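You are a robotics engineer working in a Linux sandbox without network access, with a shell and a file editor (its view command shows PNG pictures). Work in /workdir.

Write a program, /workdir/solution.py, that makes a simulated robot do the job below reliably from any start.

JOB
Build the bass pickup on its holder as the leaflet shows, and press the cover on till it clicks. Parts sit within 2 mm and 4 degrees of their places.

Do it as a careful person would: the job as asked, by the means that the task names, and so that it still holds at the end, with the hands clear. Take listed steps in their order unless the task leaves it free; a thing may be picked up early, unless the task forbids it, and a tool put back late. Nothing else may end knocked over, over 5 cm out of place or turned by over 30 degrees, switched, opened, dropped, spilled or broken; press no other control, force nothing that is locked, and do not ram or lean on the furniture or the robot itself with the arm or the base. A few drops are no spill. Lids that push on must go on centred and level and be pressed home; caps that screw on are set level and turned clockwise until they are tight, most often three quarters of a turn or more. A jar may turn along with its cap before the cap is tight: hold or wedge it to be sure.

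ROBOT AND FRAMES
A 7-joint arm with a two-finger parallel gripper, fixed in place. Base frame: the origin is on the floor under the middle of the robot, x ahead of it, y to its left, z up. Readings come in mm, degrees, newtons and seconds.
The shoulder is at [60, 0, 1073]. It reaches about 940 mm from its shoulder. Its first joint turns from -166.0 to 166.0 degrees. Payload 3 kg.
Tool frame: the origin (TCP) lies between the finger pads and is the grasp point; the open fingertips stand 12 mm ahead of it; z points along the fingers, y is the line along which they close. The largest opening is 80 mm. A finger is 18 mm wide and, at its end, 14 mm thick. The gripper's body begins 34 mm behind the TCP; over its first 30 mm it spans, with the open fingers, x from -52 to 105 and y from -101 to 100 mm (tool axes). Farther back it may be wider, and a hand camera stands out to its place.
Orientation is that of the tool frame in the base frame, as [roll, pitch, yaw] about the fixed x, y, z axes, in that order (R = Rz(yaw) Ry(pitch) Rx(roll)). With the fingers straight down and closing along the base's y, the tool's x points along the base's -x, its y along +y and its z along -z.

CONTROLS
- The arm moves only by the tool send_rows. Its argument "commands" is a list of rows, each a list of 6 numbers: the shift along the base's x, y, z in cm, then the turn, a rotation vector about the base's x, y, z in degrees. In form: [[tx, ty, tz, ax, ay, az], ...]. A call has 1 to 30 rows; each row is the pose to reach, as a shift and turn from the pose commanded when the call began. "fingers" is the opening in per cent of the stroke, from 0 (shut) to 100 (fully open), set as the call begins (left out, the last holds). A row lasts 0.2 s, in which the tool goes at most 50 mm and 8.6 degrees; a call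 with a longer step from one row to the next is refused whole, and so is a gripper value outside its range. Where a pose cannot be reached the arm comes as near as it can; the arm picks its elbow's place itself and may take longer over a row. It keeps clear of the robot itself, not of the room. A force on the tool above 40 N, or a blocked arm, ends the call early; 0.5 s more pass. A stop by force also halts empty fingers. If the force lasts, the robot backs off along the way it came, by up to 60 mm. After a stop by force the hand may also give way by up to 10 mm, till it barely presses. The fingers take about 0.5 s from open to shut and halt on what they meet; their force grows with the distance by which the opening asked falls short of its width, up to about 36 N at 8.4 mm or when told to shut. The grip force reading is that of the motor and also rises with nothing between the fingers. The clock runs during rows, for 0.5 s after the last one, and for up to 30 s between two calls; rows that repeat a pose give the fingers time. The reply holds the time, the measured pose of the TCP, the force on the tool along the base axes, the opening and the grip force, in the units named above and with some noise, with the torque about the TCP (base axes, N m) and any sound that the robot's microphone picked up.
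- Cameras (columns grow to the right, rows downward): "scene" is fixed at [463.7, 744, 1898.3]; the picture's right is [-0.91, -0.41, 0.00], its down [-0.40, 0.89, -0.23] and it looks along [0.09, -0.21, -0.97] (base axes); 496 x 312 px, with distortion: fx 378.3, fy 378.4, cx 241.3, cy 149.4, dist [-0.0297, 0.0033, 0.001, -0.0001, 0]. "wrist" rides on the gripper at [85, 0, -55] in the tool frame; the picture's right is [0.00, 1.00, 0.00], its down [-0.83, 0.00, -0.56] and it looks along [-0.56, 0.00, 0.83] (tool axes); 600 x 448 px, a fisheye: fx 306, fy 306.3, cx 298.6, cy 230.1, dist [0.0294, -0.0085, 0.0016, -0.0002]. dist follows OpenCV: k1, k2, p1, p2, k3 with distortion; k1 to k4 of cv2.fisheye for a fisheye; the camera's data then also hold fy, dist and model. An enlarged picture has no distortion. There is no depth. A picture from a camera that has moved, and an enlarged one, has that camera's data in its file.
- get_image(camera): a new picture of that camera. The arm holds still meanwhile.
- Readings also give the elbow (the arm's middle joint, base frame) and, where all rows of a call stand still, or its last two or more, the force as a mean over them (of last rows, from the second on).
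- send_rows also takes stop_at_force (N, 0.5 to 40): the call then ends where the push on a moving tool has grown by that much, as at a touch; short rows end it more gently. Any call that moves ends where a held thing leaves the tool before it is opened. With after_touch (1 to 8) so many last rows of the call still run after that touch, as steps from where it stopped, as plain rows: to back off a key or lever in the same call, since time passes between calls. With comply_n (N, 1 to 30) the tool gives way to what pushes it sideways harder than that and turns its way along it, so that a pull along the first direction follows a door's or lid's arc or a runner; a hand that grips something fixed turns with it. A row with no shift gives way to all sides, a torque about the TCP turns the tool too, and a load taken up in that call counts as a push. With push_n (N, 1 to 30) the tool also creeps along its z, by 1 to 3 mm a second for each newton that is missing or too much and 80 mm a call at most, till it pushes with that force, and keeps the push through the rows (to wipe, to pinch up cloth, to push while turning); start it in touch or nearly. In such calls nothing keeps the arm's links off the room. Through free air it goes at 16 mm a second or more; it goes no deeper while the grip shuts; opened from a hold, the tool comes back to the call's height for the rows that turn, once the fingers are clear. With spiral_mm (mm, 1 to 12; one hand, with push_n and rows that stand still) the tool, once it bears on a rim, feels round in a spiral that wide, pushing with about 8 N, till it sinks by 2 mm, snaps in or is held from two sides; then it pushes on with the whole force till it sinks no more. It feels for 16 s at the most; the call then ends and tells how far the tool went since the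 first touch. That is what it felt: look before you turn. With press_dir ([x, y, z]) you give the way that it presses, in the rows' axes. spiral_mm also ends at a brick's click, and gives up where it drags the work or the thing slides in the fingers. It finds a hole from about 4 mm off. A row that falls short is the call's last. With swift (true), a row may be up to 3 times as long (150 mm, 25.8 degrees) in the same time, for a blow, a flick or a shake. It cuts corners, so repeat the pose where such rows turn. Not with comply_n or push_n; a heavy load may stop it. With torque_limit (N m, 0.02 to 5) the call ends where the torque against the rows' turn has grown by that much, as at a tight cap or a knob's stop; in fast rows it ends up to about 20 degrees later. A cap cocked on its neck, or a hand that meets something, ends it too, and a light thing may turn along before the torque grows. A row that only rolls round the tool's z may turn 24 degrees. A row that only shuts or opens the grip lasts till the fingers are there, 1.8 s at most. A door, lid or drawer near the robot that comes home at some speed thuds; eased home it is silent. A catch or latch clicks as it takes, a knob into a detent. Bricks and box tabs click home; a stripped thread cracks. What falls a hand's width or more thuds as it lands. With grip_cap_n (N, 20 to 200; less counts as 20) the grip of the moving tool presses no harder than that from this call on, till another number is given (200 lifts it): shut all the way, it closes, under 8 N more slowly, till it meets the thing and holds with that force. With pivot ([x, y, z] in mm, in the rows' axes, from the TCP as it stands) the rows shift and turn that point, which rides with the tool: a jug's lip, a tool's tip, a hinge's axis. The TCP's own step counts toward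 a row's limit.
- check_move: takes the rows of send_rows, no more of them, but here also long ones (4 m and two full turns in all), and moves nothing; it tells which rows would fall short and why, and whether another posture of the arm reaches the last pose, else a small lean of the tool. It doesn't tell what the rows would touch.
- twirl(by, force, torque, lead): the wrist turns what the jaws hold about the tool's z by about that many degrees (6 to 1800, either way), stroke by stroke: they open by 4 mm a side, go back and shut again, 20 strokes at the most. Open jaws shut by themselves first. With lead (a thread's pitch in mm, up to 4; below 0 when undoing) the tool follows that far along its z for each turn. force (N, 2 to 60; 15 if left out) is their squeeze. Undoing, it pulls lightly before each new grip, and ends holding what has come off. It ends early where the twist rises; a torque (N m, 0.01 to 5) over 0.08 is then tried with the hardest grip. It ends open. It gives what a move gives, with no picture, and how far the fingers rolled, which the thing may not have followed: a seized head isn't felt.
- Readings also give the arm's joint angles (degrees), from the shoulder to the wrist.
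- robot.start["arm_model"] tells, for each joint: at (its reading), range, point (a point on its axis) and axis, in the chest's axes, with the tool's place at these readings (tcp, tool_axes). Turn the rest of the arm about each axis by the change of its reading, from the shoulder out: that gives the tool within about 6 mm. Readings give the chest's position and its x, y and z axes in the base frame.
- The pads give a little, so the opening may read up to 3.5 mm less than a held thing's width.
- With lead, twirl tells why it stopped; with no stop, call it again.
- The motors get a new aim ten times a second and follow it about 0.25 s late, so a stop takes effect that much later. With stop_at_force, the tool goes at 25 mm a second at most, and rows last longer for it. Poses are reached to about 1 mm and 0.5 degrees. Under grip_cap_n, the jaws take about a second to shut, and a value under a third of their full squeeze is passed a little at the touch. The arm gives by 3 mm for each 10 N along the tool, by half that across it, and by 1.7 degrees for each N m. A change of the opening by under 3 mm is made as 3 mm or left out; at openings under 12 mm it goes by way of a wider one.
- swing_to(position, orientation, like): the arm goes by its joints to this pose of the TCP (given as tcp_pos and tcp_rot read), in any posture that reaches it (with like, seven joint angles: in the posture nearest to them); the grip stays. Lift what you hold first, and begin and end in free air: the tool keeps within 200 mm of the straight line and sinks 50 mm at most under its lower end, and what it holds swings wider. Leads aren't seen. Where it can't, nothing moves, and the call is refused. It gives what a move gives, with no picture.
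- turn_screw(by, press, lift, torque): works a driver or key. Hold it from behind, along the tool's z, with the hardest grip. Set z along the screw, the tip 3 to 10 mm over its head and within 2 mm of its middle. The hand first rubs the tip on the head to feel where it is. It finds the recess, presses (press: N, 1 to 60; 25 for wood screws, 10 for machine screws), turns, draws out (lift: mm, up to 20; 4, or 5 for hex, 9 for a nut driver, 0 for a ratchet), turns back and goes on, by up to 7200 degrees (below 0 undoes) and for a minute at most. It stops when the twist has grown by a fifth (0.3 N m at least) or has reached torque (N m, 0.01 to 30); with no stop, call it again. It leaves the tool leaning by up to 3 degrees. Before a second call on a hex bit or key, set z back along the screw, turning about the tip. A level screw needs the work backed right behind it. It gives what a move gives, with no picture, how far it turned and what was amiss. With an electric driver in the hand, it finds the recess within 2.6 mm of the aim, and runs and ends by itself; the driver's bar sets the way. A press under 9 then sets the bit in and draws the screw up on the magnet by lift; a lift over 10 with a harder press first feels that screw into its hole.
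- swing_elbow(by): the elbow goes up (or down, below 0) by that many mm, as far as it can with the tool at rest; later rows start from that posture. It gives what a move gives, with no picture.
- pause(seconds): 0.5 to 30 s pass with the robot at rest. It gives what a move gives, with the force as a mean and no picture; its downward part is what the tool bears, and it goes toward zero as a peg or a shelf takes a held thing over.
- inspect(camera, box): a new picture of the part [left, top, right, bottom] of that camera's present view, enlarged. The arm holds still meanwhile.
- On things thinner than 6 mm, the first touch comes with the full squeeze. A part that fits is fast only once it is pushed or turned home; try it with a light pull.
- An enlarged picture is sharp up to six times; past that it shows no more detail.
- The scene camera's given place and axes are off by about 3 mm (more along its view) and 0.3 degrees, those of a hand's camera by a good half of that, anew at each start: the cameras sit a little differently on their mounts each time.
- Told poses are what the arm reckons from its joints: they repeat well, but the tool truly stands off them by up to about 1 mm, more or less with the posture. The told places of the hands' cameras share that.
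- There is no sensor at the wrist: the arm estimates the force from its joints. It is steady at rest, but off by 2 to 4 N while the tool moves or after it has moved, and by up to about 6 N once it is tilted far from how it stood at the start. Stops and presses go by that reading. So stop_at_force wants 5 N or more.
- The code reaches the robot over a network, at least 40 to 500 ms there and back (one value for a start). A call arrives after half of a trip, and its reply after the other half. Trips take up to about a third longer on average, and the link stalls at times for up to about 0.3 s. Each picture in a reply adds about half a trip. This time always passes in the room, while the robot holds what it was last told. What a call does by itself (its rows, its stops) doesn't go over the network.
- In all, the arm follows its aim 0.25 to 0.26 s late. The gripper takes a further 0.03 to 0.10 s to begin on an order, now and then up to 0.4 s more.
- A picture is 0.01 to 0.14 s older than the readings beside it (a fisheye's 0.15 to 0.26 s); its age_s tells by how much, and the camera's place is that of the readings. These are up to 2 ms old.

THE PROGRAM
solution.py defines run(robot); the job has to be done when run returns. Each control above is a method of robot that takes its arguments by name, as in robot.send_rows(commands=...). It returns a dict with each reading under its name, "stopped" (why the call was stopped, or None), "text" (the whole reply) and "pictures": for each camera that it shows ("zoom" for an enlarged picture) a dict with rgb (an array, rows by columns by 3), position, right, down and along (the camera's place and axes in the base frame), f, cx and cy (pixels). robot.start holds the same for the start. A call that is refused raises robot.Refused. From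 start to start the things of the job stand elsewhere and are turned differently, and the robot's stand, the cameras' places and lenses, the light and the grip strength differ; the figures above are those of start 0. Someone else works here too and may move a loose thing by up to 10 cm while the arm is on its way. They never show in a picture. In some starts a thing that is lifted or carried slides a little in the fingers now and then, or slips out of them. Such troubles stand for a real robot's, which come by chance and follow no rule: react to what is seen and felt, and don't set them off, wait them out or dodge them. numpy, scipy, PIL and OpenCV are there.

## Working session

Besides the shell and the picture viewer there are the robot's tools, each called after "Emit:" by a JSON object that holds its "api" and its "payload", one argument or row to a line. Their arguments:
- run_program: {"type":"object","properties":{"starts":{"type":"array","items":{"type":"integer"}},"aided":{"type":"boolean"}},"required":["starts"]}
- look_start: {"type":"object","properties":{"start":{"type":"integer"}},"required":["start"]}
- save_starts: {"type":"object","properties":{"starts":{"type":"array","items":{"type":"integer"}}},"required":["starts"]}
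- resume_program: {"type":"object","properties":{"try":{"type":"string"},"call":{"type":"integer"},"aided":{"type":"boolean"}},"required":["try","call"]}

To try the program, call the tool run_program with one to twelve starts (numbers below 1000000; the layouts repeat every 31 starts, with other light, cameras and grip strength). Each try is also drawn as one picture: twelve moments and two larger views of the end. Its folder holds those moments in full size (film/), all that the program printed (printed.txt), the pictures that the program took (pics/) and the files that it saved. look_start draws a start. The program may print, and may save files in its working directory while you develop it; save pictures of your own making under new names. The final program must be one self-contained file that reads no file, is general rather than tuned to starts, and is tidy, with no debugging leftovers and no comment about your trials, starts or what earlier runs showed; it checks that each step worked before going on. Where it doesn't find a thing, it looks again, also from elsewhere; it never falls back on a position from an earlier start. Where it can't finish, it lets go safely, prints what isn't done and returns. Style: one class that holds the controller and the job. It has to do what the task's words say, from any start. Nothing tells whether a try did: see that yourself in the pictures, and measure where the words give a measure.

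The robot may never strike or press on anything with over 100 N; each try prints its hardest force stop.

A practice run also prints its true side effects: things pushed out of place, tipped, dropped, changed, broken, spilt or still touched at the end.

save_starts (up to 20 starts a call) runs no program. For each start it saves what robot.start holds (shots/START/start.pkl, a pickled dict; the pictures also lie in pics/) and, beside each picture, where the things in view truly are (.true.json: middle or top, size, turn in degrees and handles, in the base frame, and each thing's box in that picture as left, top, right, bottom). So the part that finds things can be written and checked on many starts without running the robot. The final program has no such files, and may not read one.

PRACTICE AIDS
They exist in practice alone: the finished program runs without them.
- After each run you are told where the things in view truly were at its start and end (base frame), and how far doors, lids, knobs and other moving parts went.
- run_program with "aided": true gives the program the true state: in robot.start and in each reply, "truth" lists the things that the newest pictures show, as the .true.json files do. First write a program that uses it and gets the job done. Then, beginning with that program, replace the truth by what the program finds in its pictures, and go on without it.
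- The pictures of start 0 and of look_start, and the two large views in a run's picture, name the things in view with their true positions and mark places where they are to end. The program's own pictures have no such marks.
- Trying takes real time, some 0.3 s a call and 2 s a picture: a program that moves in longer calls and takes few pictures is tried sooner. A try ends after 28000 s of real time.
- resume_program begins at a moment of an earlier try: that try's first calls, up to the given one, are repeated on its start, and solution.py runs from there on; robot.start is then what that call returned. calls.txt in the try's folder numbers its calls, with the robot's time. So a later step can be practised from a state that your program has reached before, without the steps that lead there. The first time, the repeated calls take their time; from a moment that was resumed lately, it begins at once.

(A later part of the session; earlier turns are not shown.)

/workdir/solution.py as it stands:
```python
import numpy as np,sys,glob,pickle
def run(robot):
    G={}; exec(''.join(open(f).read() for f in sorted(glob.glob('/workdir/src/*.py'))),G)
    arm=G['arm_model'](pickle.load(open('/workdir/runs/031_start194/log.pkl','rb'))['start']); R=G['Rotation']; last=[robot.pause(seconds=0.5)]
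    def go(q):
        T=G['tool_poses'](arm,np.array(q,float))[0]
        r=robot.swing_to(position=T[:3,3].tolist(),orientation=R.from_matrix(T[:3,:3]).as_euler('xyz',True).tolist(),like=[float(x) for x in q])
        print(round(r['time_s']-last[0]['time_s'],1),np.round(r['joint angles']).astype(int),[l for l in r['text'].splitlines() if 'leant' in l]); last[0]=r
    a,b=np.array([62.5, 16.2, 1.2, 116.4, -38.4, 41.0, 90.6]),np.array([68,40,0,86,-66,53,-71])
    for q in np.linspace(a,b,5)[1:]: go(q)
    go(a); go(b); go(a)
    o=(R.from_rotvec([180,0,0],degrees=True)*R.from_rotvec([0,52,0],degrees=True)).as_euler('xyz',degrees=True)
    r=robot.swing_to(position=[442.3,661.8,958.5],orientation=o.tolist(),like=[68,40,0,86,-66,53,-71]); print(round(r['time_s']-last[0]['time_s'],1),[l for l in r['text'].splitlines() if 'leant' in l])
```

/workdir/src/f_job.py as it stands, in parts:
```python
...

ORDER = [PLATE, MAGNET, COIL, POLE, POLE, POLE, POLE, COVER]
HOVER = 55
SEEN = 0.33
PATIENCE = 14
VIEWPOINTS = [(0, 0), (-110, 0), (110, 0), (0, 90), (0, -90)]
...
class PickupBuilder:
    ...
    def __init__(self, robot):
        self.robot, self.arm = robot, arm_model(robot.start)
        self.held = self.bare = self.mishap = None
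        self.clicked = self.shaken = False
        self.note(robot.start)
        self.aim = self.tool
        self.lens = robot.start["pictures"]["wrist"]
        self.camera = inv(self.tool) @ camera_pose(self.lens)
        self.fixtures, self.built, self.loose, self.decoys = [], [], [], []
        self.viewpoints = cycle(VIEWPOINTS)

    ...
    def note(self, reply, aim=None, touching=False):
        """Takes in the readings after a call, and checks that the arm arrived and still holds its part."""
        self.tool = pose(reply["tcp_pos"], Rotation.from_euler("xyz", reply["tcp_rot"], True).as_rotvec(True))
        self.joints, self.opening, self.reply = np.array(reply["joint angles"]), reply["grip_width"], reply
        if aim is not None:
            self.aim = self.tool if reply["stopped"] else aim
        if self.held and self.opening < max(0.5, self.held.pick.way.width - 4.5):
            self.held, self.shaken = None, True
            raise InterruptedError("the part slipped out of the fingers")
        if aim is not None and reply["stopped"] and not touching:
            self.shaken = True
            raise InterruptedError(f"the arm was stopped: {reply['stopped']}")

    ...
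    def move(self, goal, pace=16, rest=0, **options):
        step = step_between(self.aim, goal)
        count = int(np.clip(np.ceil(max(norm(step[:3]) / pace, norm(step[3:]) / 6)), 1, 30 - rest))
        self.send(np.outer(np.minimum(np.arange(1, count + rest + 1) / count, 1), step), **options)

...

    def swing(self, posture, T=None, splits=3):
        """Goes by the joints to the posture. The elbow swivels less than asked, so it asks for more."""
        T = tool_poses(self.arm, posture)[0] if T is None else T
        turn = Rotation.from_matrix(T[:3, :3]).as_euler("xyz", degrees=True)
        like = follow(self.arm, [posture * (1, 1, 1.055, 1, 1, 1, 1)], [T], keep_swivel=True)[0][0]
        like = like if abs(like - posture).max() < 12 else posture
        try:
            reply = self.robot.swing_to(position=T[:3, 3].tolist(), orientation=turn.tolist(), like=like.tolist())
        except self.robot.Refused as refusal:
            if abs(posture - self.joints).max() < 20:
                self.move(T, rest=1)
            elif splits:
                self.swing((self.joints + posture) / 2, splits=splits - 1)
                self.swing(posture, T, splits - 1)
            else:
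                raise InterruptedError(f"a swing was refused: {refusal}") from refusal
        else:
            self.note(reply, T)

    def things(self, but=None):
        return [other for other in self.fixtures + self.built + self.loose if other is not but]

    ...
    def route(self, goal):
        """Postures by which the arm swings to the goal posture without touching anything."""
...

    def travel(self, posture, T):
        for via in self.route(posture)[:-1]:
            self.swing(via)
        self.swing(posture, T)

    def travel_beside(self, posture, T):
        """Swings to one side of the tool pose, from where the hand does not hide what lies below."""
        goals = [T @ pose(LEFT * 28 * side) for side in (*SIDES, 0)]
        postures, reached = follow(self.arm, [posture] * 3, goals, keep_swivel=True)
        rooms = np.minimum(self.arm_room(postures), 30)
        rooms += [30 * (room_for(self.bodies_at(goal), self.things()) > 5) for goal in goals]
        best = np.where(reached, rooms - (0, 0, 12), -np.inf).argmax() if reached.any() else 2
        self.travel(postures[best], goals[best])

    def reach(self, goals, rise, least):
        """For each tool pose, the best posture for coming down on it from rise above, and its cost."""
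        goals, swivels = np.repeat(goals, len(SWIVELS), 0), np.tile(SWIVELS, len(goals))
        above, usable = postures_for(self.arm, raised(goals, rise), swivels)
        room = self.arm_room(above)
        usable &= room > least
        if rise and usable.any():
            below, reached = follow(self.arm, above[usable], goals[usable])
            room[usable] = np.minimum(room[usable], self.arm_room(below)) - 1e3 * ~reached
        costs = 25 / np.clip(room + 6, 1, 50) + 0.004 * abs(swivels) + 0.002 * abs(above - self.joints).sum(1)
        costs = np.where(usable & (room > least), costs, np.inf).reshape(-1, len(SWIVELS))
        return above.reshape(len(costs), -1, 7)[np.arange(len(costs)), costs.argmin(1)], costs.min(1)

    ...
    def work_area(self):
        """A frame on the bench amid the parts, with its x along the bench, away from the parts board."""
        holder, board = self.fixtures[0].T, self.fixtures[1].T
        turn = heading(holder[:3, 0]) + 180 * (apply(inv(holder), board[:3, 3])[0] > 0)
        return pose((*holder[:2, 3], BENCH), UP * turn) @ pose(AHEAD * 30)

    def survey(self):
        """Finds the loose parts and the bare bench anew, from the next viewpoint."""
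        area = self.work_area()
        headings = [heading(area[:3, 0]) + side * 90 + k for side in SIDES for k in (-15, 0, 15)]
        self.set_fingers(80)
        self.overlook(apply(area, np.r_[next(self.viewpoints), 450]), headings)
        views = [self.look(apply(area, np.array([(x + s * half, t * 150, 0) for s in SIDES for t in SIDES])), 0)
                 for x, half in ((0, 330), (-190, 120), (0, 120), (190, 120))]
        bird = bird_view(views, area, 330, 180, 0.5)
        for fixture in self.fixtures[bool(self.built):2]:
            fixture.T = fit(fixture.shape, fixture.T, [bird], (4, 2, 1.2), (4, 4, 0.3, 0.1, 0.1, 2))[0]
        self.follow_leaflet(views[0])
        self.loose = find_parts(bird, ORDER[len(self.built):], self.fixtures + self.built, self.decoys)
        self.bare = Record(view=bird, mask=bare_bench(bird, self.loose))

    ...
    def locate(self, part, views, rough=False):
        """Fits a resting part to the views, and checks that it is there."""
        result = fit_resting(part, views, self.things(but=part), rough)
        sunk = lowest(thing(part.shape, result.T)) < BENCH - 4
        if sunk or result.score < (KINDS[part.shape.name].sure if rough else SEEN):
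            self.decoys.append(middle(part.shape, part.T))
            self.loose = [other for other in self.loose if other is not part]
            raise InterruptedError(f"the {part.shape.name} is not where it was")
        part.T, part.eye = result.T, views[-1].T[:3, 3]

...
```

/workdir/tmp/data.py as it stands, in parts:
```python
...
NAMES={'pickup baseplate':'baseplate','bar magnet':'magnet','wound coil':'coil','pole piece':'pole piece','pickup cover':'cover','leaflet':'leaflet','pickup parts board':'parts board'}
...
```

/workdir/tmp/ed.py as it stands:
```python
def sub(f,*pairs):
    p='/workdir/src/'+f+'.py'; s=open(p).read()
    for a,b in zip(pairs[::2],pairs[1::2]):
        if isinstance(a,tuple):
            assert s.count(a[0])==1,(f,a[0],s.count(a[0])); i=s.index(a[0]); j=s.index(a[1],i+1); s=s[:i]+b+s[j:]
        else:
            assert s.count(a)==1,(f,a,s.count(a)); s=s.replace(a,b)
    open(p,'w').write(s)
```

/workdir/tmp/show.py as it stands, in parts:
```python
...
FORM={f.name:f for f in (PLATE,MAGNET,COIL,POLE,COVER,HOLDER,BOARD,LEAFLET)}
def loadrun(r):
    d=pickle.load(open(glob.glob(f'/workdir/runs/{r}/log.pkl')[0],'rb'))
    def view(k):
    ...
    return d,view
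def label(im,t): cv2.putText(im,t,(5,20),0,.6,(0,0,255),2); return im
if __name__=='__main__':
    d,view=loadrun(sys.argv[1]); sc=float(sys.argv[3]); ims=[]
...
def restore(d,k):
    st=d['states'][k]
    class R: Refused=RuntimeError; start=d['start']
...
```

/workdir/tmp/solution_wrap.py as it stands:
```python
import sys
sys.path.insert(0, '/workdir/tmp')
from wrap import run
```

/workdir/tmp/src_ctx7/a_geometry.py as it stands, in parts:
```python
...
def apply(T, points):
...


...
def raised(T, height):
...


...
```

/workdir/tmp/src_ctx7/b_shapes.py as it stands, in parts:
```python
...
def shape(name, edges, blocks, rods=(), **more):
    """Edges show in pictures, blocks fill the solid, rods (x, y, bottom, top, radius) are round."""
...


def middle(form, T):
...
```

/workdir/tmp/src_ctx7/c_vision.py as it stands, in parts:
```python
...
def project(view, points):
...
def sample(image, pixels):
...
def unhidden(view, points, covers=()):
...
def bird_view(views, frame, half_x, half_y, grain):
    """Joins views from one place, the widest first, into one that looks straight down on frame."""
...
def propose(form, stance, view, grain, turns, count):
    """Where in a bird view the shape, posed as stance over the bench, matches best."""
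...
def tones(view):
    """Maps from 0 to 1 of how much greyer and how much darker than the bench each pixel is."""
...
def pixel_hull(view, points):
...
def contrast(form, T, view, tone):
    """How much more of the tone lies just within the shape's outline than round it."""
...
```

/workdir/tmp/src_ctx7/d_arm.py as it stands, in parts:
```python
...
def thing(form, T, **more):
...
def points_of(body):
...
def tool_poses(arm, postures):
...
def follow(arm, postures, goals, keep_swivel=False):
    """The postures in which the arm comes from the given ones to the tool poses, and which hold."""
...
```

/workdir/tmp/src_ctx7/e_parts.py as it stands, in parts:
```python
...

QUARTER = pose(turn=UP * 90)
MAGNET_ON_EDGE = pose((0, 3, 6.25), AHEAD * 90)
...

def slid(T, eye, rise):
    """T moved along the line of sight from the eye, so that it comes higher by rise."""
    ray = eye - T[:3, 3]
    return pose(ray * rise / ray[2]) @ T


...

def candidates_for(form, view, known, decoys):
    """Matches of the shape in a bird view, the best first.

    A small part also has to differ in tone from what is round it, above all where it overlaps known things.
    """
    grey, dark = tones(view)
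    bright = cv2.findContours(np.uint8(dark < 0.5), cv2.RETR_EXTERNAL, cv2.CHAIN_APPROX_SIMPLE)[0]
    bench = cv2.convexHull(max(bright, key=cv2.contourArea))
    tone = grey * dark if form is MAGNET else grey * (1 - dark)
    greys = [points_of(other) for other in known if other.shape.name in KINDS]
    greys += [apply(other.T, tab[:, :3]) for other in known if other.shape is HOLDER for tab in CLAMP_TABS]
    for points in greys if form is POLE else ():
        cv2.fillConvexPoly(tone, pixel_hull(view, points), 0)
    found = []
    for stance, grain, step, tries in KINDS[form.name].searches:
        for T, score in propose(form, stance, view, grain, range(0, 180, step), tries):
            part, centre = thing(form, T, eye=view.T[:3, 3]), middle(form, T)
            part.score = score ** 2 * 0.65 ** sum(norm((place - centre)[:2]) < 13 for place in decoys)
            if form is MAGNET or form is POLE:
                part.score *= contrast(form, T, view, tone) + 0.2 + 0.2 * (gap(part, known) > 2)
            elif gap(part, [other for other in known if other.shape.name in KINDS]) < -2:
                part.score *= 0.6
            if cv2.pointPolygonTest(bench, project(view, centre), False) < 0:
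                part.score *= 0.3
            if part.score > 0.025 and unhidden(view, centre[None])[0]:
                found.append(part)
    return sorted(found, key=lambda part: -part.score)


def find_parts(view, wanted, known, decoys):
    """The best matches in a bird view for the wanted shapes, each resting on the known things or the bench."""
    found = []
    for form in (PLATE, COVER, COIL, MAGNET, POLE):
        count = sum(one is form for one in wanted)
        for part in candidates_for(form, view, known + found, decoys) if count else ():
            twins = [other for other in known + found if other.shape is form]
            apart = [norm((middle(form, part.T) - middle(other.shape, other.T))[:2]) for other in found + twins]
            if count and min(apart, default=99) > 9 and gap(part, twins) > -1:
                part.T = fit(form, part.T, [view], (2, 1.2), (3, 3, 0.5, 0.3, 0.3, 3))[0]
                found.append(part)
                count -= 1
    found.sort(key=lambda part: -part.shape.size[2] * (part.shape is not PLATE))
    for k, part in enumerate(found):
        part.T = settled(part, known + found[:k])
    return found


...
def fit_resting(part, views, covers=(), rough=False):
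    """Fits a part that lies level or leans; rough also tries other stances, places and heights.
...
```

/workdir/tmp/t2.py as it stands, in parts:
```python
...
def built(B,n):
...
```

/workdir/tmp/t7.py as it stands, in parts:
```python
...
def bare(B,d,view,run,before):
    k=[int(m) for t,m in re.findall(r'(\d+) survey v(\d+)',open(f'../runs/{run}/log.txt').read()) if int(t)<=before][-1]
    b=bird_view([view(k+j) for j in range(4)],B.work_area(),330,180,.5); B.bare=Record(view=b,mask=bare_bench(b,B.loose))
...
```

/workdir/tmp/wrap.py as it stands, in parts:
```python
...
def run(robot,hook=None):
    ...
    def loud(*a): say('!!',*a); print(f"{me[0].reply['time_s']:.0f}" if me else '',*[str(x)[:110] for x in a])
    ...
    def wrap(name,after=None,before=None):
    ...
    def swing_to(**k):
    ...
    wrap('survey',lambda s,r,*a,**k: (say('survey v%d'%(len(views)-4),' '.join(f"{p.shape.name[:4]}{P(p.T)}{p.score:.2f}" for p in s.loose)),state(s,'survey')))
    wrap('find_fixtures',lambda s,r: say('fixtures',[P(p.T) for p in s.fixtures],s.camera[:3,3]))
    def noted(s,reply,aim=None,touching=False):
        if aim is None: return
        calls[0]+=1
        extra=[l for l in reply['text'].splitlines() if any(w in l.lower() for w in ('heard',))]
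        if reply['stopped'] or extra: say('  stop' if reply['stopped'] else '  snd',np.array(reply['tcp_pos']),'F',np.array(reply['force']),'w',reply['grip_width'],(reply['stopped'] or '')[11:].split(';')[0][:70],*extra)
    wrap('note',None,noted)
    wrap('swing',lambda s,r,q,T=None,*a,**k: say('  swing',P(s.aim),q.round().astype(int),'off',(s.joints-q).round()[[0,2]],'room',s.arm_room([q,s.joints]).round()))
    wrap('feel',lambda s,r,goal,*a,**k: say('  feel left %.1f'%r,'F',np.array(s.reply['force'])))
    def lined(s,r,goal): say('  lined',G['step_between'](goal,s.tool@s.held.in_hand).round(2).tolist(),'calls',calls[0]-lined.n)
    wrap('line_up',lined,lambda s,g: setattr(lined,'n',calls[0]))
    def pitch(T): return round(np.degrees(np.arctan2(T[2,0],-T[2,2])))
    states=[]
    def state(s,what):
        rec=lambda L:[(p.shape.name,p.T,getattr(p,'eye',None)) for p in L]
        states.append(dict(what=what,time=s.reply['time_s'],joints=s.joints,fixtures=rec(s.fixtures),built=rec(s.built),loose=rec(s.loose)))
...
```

```bash
cd /workdir/tmp && python - <<'E'
from ed import sub
sub('f_job',
('    def swing(self, posture, T=None, splits=3):','    def things(self'),
'''    def try_swing(self, posture, T):
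        """Whether the arm went by its joints to the posture. The elbow swivels less than asked, so it asks for more."""
        turn = Rotation.from_matrix(T[:3, :3]).as_euler("xyz", degrees=True)
        like = follow(self.arm, [posture * (1, 1, 1.055, 1, 1, 1, 1)], [T], keep_swivel=True)[0][0]
        like = like if abs(like - posture).max() < 12 else posture
        try:
            reply = self.robot.swing_to(position=T[:3, 3].tolist(), orientation=turn.tolist(), like=like.tolist())
        except self.robot.Refused:
            self.refused.append(posture)
            return False
        self.note(reply, T)
        return True

''',
('    def travel(self, posture, T):','    def travel_beside'),
'''    def travel(self, posture, T):
        """Swings to the posture in short stretches, since a long swing may stray from the checked way."""
        stops = [self.joints]
        for via in self.route(posture):
            stops += list(np.linspace(stops[-1], via, int(abs(via - stops[-1]).max() / 45) + 2)[1:])
        for stop in stops[1:-1]:
            self.try_swing(stop, tool_poses(self.arm, stop)[0])
        if not self.try_swing(posture, T):
            if abs(posture - self.joints).max() > 20:
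                raise InterruptedError("the arm cannot take the planned posture")
            self.move(T, rest=1)

''',
'''        self.fixtures, self.built, self.loose, self.decoys = [], [], [], []
''','''        self.fixtures, self.built, self.loose, self.decoys, self.refused = [], [], [], [], []
''',
'''        costs = np.where(usable & (room > least), costs, np.inf)''','''        costs += sum(2 * (abs(above - posture)[:, :4].max(1) < 15) for posture in self.refused)
        costs = np.where(usable & (room > least), costs, np.inf)''',
'''        if self.held and self.opening < max(0.5''','''        if "leant on" in reply["text"]:
            self.mishap = "the arm brushed against something"
        if self.held and self.opening < max(0.5''')
s=open('wrap.py').read()
s=s.replace("wrap('swing',lambda s,r,q,T=None,*a,**k:","wrap('try_swing',lambda s,r,q,T=None,*a,**k:")
s=s.replace("        extra=[l for l in reply['text']","        for l in reply['text'].splitlines():\n            if 'leant' in l: loud(l)\n        extra=[l for l in reply['text']")
open('wrap.py','w').write(s)
E
cat > t18.py <<'E'
# survey benchmark
from show import *
import re
cv2.setNumThreads(1)
def surveys(pats):
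  for pat in pats:
    for p in sorted(glob.glob(f'/workdir/runs/{pat}/log.pkl')):
        r=p.split('/')[-2]; d,view=loadrun(r)
        if 'states' not in d: continue
        ks=[int(k) for k in re.findall(r'survey v(\d+)',open(p.replace('.pkl','.txt')).read())]; ss=[i for i,s in enumerate(d['states']) if s['what']=='survey']
        for k,i in zip(ks,ss):
            B=restore(d,i); vs=[view(k+j) for j in range(4)]
            for v in vs: v.covers+=B.fixtures[2:]
            truth={}
            for j in range(4):
                for t in d['views'][k+j]['truth'] or []:
                    if t['name'] in NAMES and 'centre' in t and all(norm(np.subtract(t['centre'],b.T[:3,3])[:2])>3 or b.shape.name!=NAMES[t['name']] for b in B.built): truth[tuple(np.round(t['centre']))]=NAMES[t['name']]
            yield r,k,B,bird_view(vs,B.work_area(),330,180,0.5),truth
if __name__=='__main__':
    n=bad=0
    for r,k,B,bird,truth in surveys(sys.argv[1:]):
        found=find_parts(bird,ORDER[len(B.built):],B.fixtures+B.built,[]); n+=1; msg=[]
        for c,name in truth.items():
            if name not in KINDS or FORM[name] not in ORDER[len(B.built):]: continue
            if not any(f.shape.name==name and norm((middle(f.shape,f.T)-c)[:2])<10 for f in found):
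                form=FORM[name]; C=candidates_for(form,bird,B.fixtures+B.built+[f for f in found if f.shape is not form and form in (POLE,MAGNET) and f.shape is not POLE],[])
                rank=[(i,round(float(f.score),3)) for i,f in enumerate(C) if norm((middle(form,f.T)-c)[:2])<10][:1]
                msg.append(f"{name[:4]}{[int(x) for x in c]} rank{rank} vs {[(int(f.T[0,3]),int(f.T[1,3]),round(float(f.score),2)) for f in found if f.shape is form][-1:]}")
        if msg: bad+=1; print(r,f'v{k}','b%d'%len(B.built),*msg,flush=True)
    print(n,bad)
E
(python t18.py '02[5-7]*' > s1.txt 2>&1 &) ; python t18.py '02[89]*' '031*' > s2.txt 2>&1; cat s1.txt s2.txt
```

```text
2 0
028_start120 v10 b0 base[529, 441, 908] rank[] vs [(472, 675, 0.03)] pole[403, 597, 905] rank[(5, 0.071)] vs [(476, 457, 0.08)]
028_start120 v16 b0 base[529, 441, 908] rank[] vs [(815, 674, 0.04)]
028_start120 v28 b0 base[529, 441, 908] rank[] vs [(562, 673, 0.04)]
028_start120 v34 b0 base[529, 441, 908] rank[] vs [(541, 675, 0.03)]
028_start120 v40 b0 base[529, 441, 908] rank[] vs [(500, 674, 0.03)]
028_start120 v46 b0 base[529, 441, 908] rank[] vs [(563, 675, 0.04)]
028_start120 v52 b0 base[529, 441, 908] rank[(1, 0.086)] vs [(722, 501, 0.09)]
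028_start120 v59 b0 base[529, 441, 908] rank[] vs [(571, 673, 0.15)]
028_start120 v65 b0 base[529, 441, 908] rank[] vs [(724, 675, 0.03)]
028_start120 v71 b0 base[529, 441, 908] rank[] vs [(470, 673, 0.03)]
028_start120 v77 b0 base[529, 441, 908] rank[] vs [(541, 674, 0.04)]
031_start186 v3 b0 pole[566, 560, 915] rank[(39, 0.028)] vs [(439, 516, 0.14)]
031_start186 v21 b2 pole[566, 560, 915] rank[(15, 0.034)] vs [(439, 516, 0.11)]
031_start186 v51 b6 pole[566, 560, 915] rank[(5, 0.037)] vs [(724, 519, 0.04)]
031_start186 v57 b6 pole[566, 560, 915] rank[(4, 0.043)] vs [(570, 455, 0.05)]
031_start186 v63 b6 pole[566, 560, 915] rank[(28, 0.026)] vs [(378, 513, 0.08)]
031_start186 v75 b6 pole[566, 560, 915] rank[(10, 0.034)] vs [(741, 522, 0.04)]
031_start186 v81 b6 pole[566, 560, 915] rank[(5, 0.038)] vs [(780, 633, 0.04)]
031_start186 v87 b6 pole[566, 560, 915] rank[(4, 0.041)] vs [(736, 525, 0.04)]
031_start186 v93 b6 pole[566, 560, 915] rank[(20, 0.029)] vs [(361, 661, 0.05)]
031_start186 v99 b6 pole[566, 560, 915] rank[(4, 0.047)] vs [(895, 525, 0.05)]
031_start186 v105 b6 pole[566, 560, 915] rank[(17, 0.033)] vs [(538, 663, 0.05)]
031_start186 v111 b6 pole[566, 560, 915] rank[(14, 0.033)] vs [(439, 575, 0.05)]
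031_start186 v117 b6 pole[566, 560, 915] rank[(5, 0.042)] vs [(377, 574, 0.06)]
031_start186 v123 b6 pole[566, 560, 915] rank[(22, 0.026)] vs [(362, 661, 0.05)]
61 25
```

```bash
cd /workdir/tmp && cat > t19.py <<'E'
# false cover on the built pickup
from show import *
import re
cv2.setNumThreads(1)
for r in ['031_start186','031_start205','029_start160']:
    d,view=loadrun(r); k=max(i for i,s in enumerate(d['states']) if len(s['built'])>=6); B=restore(d,k)
    f=[l for l in d['log'] if l['name']=='coil' and len(l['views'])==2][-1]; vs=[view(j) for j in f['views']]
    for z in (0,22,30):
        p=thing(COVER,raised(B.fixtures[0].T,z),eye=B.fixtures[0].T[:3,3]+UP*450); res=fit_resting(p,vs,B.fixtures+B.built[:6],True); print(r,z,round(res.score,2),res.T[:3,3].round())
E
python t19.py; grep -h "rest cove" ../runs/02[89]*/log.txt ../runs/031*/log.txt | awk '{for(i=1;i<=NF;i++) if($i~/^0\.[0-9][0-9]$/){print $i;break}}' | sort | tr '\n' ' '
```

```text
031_start186 0 0.39 [582. 511. 923.]
031_start186 22 0.41 [567. 511. 924.]
031_start186 30 0.33 [573. 509. 924.]
031_start205 0 0.49 [405. 625. 908.]
031_start205 22 0.57 [402. 622. 913.]
031_start205 30 0.47 [416. 620. 919.]
029_start160 0 0.6 [357. 569. 916.]
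029_start160 22 0.61 [352. 571. 913.]
029_start160 30 0.61 [350. 571. 913.]
0.38 0.40 0.41 0.43 0.43 0.45 0.45 0.47 0.49 0.49 0.49 0.50 0.51 0.51 0.51 0.51 0.51 0.52 0.52 0.52 0.52 0.52 0.52 0.54 0.54 0.54 0.54 0.54 0.55 0.55 0.55 0.56 0.56 0.56 0.56 0.57 0.57 0.59 0.59 0.60 0.60 0.60 0.61 0.61 0.61 0.62 0.64 0.64 0.66 0.67 0.67 0.67 0.72 0.73 
```

```bash
cd /workdir/tmp && cat > t20.py <<'E'
from show import *
cv2.setNumThreads(1); np.set_printoptions(precision=2,suppress=True,linewidth=200)
def rel(v):
    c=np.log(cv2.GaussianBlur(np.float32(v.rgb),(0,0),1.2)+8); b=c[::4,::4][c[::4,::4].mean(2)>np.median(c[::4,::4].mean(2))]; return c-np.median(b,0)
def feats(form,T,vs):
    pts=np.array([(x,y,1) for x in np.linspace(-.7,.7,9) for y in (-.65,.65)])*form.size*(1,1,2/16.2 if form is PLATE else 1); o=[]
    for v in vs:
        c=sample(rel(v),project(v,apply(T,pts[None])))[0]; o+=[np.median(c.mean(1)),np.median(c[:,2]-c[:,0])]
    return o
S={}
for p in sorted(glob.glob('/workdir/runs/02[89]*/log.pkl')+glob.glob('/workdir/runs/031*/log.pkl')):
    r=p.split('/')[-2]; d,view=loadrun(r)
    for l in d['log']:
        if l.get('rough') and l['name'] in('cover','coil','baseplate') and l['score']>.35 and '120' not in r: S.setdefault(l['name'],[]).append(feats(FORM[l['name']],l['T'],[view(k) for k in l['views']]))
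    f=[l for l in d['log'] if l['name']=='coil' and len(l['views'])==2 and l['kind']=='best_fit']
    if f:
        S.setdefault('false cover',[]).append(feats(COVER,raised(f[-1]['T'],-9),[view(k) for k in f[-1]['views']]))
for n,a in S.items():
    a=np.array(a); print(n,len(a),'bright',np.percentile(a[:,::2],[0,10,50,90,100]),'blue',np.percentile(a[:,1::2],[0,10,50,90,100]))
E
python t20.py
```

```text
baseplate 19 bright [-0.57 -0.29  0.05  0.36  0.46] blue [0.06 0.08 0.12 0.18 0.23]
coil 23 bright [-1.56 -1.47 -1.02 -0.46 -0.39] blue [0.11 0.16 0.2  0.22 0.24]
cover 22 bright [-0.17 -0.05  0.08  0.14  0.22] blue [-0.14 -0.06 -0.01  0.07  0.1 ]
false cover 17 bright [-1.26 -0.52 -0.18 -0.04  0.09] blue [-0.13 -0.07  0.01  0.18  0.34]
```

```bash
cd /workdir/tmp && python - <<'E'
from ed import sub
sub('e_parts',
('def candidates_for(form','def find_parts'),
'''def candidates_for(form, view, known, decoys):
    """Matches of the shape in a bird view, the best first; those at the decoys count less.

    A small part also has to differ in tone from what is round it, above all where it overlaps known things.
    """
    grey, dark = tones(view)
    bright = cv2.findContours(np.uint8(dark < 0.5), cv2.RETR_EXTERNAL, cv2.CHAIN_APPROX_SIMPLE)[0]
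    bench = cv2.convexHull(max(bright, key=cv2.contourArea))
    tone = grey * dark if form is MAGNET else grey * (1 - dark)
    parts = [other for other in known if other.shape.name in KINDS]
    tabs = [apply(other.T, tab[:, :3]) for other in known if other.shape is HOLDER for tab in CLAMP_TABS]
    for points in tabs + [points_of(other) for other in parts] if form is POLE else ():
        cv2.fillConvexPoly(tone, pixel_hull(view, points), 0)
    found = []
    for stance, grain, step, tries in KINDS[form.name].searches:
        for T, score in propose(form, stance, view, grain, range(0, 180, step), tries):
            part, centre = thing(form, T, eye=view.T[:3, 3]), middle(form, T)
            part.score = score ** 2 * 0.6 ** sum(apart(part, decoy) < 13 for decoy in decoys)
            if form is MAGNET or form is POLE:
                on_tab = any(norm((tab.mean(0) - centre)[:2]) < 12 for tab in tabs)
                part.score *= contrast(form, T, view, tone) + 0.2 + 0.2 * (gap(part, known) > 2) + 0.3 * on_tab
            elif gap(part, parts) < -2:
                part.score *= 0.6
            if cv2.pointPolygonTest(bench, project(view, centre), False) < 0:
                part.score *= 0.3
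            if part.score > 0.025 and unhidden(view, centre[None])[0]:
                found.append(part)
    return sorted(found, key=lambda part: -part.score)


''',
('def find_parts','                part.T = fit(form'),
'''def find_parts(view, fixtures, built, decoys):
    """The best matches in a bird view for the parts not yet built in, each resting on something."""
    known, found = fixtures + built, []
    for form in (PLATE, COVER, COIL, MAGNET, POLE):
        count = sum(one is form for one in ORDER[len(built):])
        avoided = built + [decoy for decoy in decoys if decoy.shape is form]
        for part in candidates_for(form, view, known + found, avoided) if count else ():
            twins = [other for other in known + found if other.shape is form]
            if count and all(apart(part, other) > 9 for other in found + twins) and gap(part, twins) > -1:
''',
'''def slid(T, eye, rise):''','''def apart(a, b):
    """How far the middles of two things lie apart, seen from above."""
    return norm((middle(a.shape, a.T) - middle(b.shape, b.T))[:2])


def slid(T, eye, rise):''',
'''QUARTER = pose''','''ORDER = [PLATE, MAGNET, COIL, POLE, POLE, POLE, POLE, COVER]
QUARTER = pose''')
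sub('f_job','ORDER = [PLATE, MAGNET, COIL, POLE, POLE, POLE, POLE, COVER]\n','',
'PATIENCE = 14','PATIENCE = 24',
'find_parts(bird, ORDER[len(self.built):], self.fixtures + self.built, self.decoys)','find_parts(bird, self.fixtures, self.built, self.decoys)',
'''            self.decoys.append(middle(part.shape, part.T))
            self.loose =''','''            self.decoys.append(part)
            self.loose =''',
'''                    self.decoys.append(middle(part.shape, part.T))
''','''                    self.decoys.append(part)
''')
s=open('t18.py').read().replace("find_parts(bird,ORDER[len(B.built):],B.fixtures+B.built,[])","find_parts(bird,B.fixtures,B.built,[])"); open('t18.py','w').write(s)
E
(python t18.py '031*' > s1.txt 2>&1 &) ; python t18.py '02[89]*' > s2.txt 2>&1; sleep 20; cat s1.txt; grep -v start120 s2.txt
```

```text
031_start186 v3 b0 pole[566, 560, 915] rank[(7, 0.066)] vs [(439, 516, 0.14)]
031_start186 v21 b2 pole[566, 560, 915] rank[(6, 0.075)] vs [(439, 516, 0.11)]
031_start186 v51 b6 pole[566, 560, 915] rank[(1, 0.101)] vs [(566, 465, 0.11)]
031_start186 v63 b6 pole[566, 560, 915] rank[(1, 0.079)] vs [(378, 513, 0.08)]
031_start186 v75 b6 pole[566, 560, 915] rank[(1, 0.086)] vs [(566, 461, 0.1)]
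031_start186 v81 b6 pole[566, 560, 915] rank[(1, 0.111)] vs [(566, 465, 0.12)]
031_start186 v105 b6 pole[566, 560, 915] rank[(1, 0.094)] vs [(566, 461, 0.12)]
031_start186 v111 b6 pole[566, 560, 915] rank[(1, 0.086)] vs [(566, 465, 0.11)]
031_start186 v123 b6 pole[566, 560, 915] rank[(1, 0.075)] vs [(565, 459, 0.08)]
031_start194 v3 b0 pole[383, 543, 905] rank[(5, 0.103)] vs [(466, 609, 0.15)]
031_start194 v29 b3 pole[383, 543, 905] rank[(5, 0.115)] vs [(466, 516, 0.16)]
20 11
028_start113 v3 b0 pole[424, 443, 905] rank[(5, 0.123)] vs [(515, 560, 0.16)]
41 15
```

```bash
cd /workdir/tmp && python - <<'E'
from ed import sub
sub('e_parts','''                on_tab = any(norm((tab.mean(0) - centre)[:2]) < 12 for tab in tabs)
                part.score *= contrast(form, T, view, tone) + 0.2 + 0.2 * (gap(part, known) > 2) + 0.3 * on_tab
''','''                free = gap(part, known) > 2 or any(norm((tab.mean(0) - centre)[:2]) < 12 for tab in tabs)
                part.score *= contrast(form, T, view, tone) + 0.2 + 0.2 * free
''')
E
cp solution_wrap.py ../solution.py
```

```text
(no output)
```

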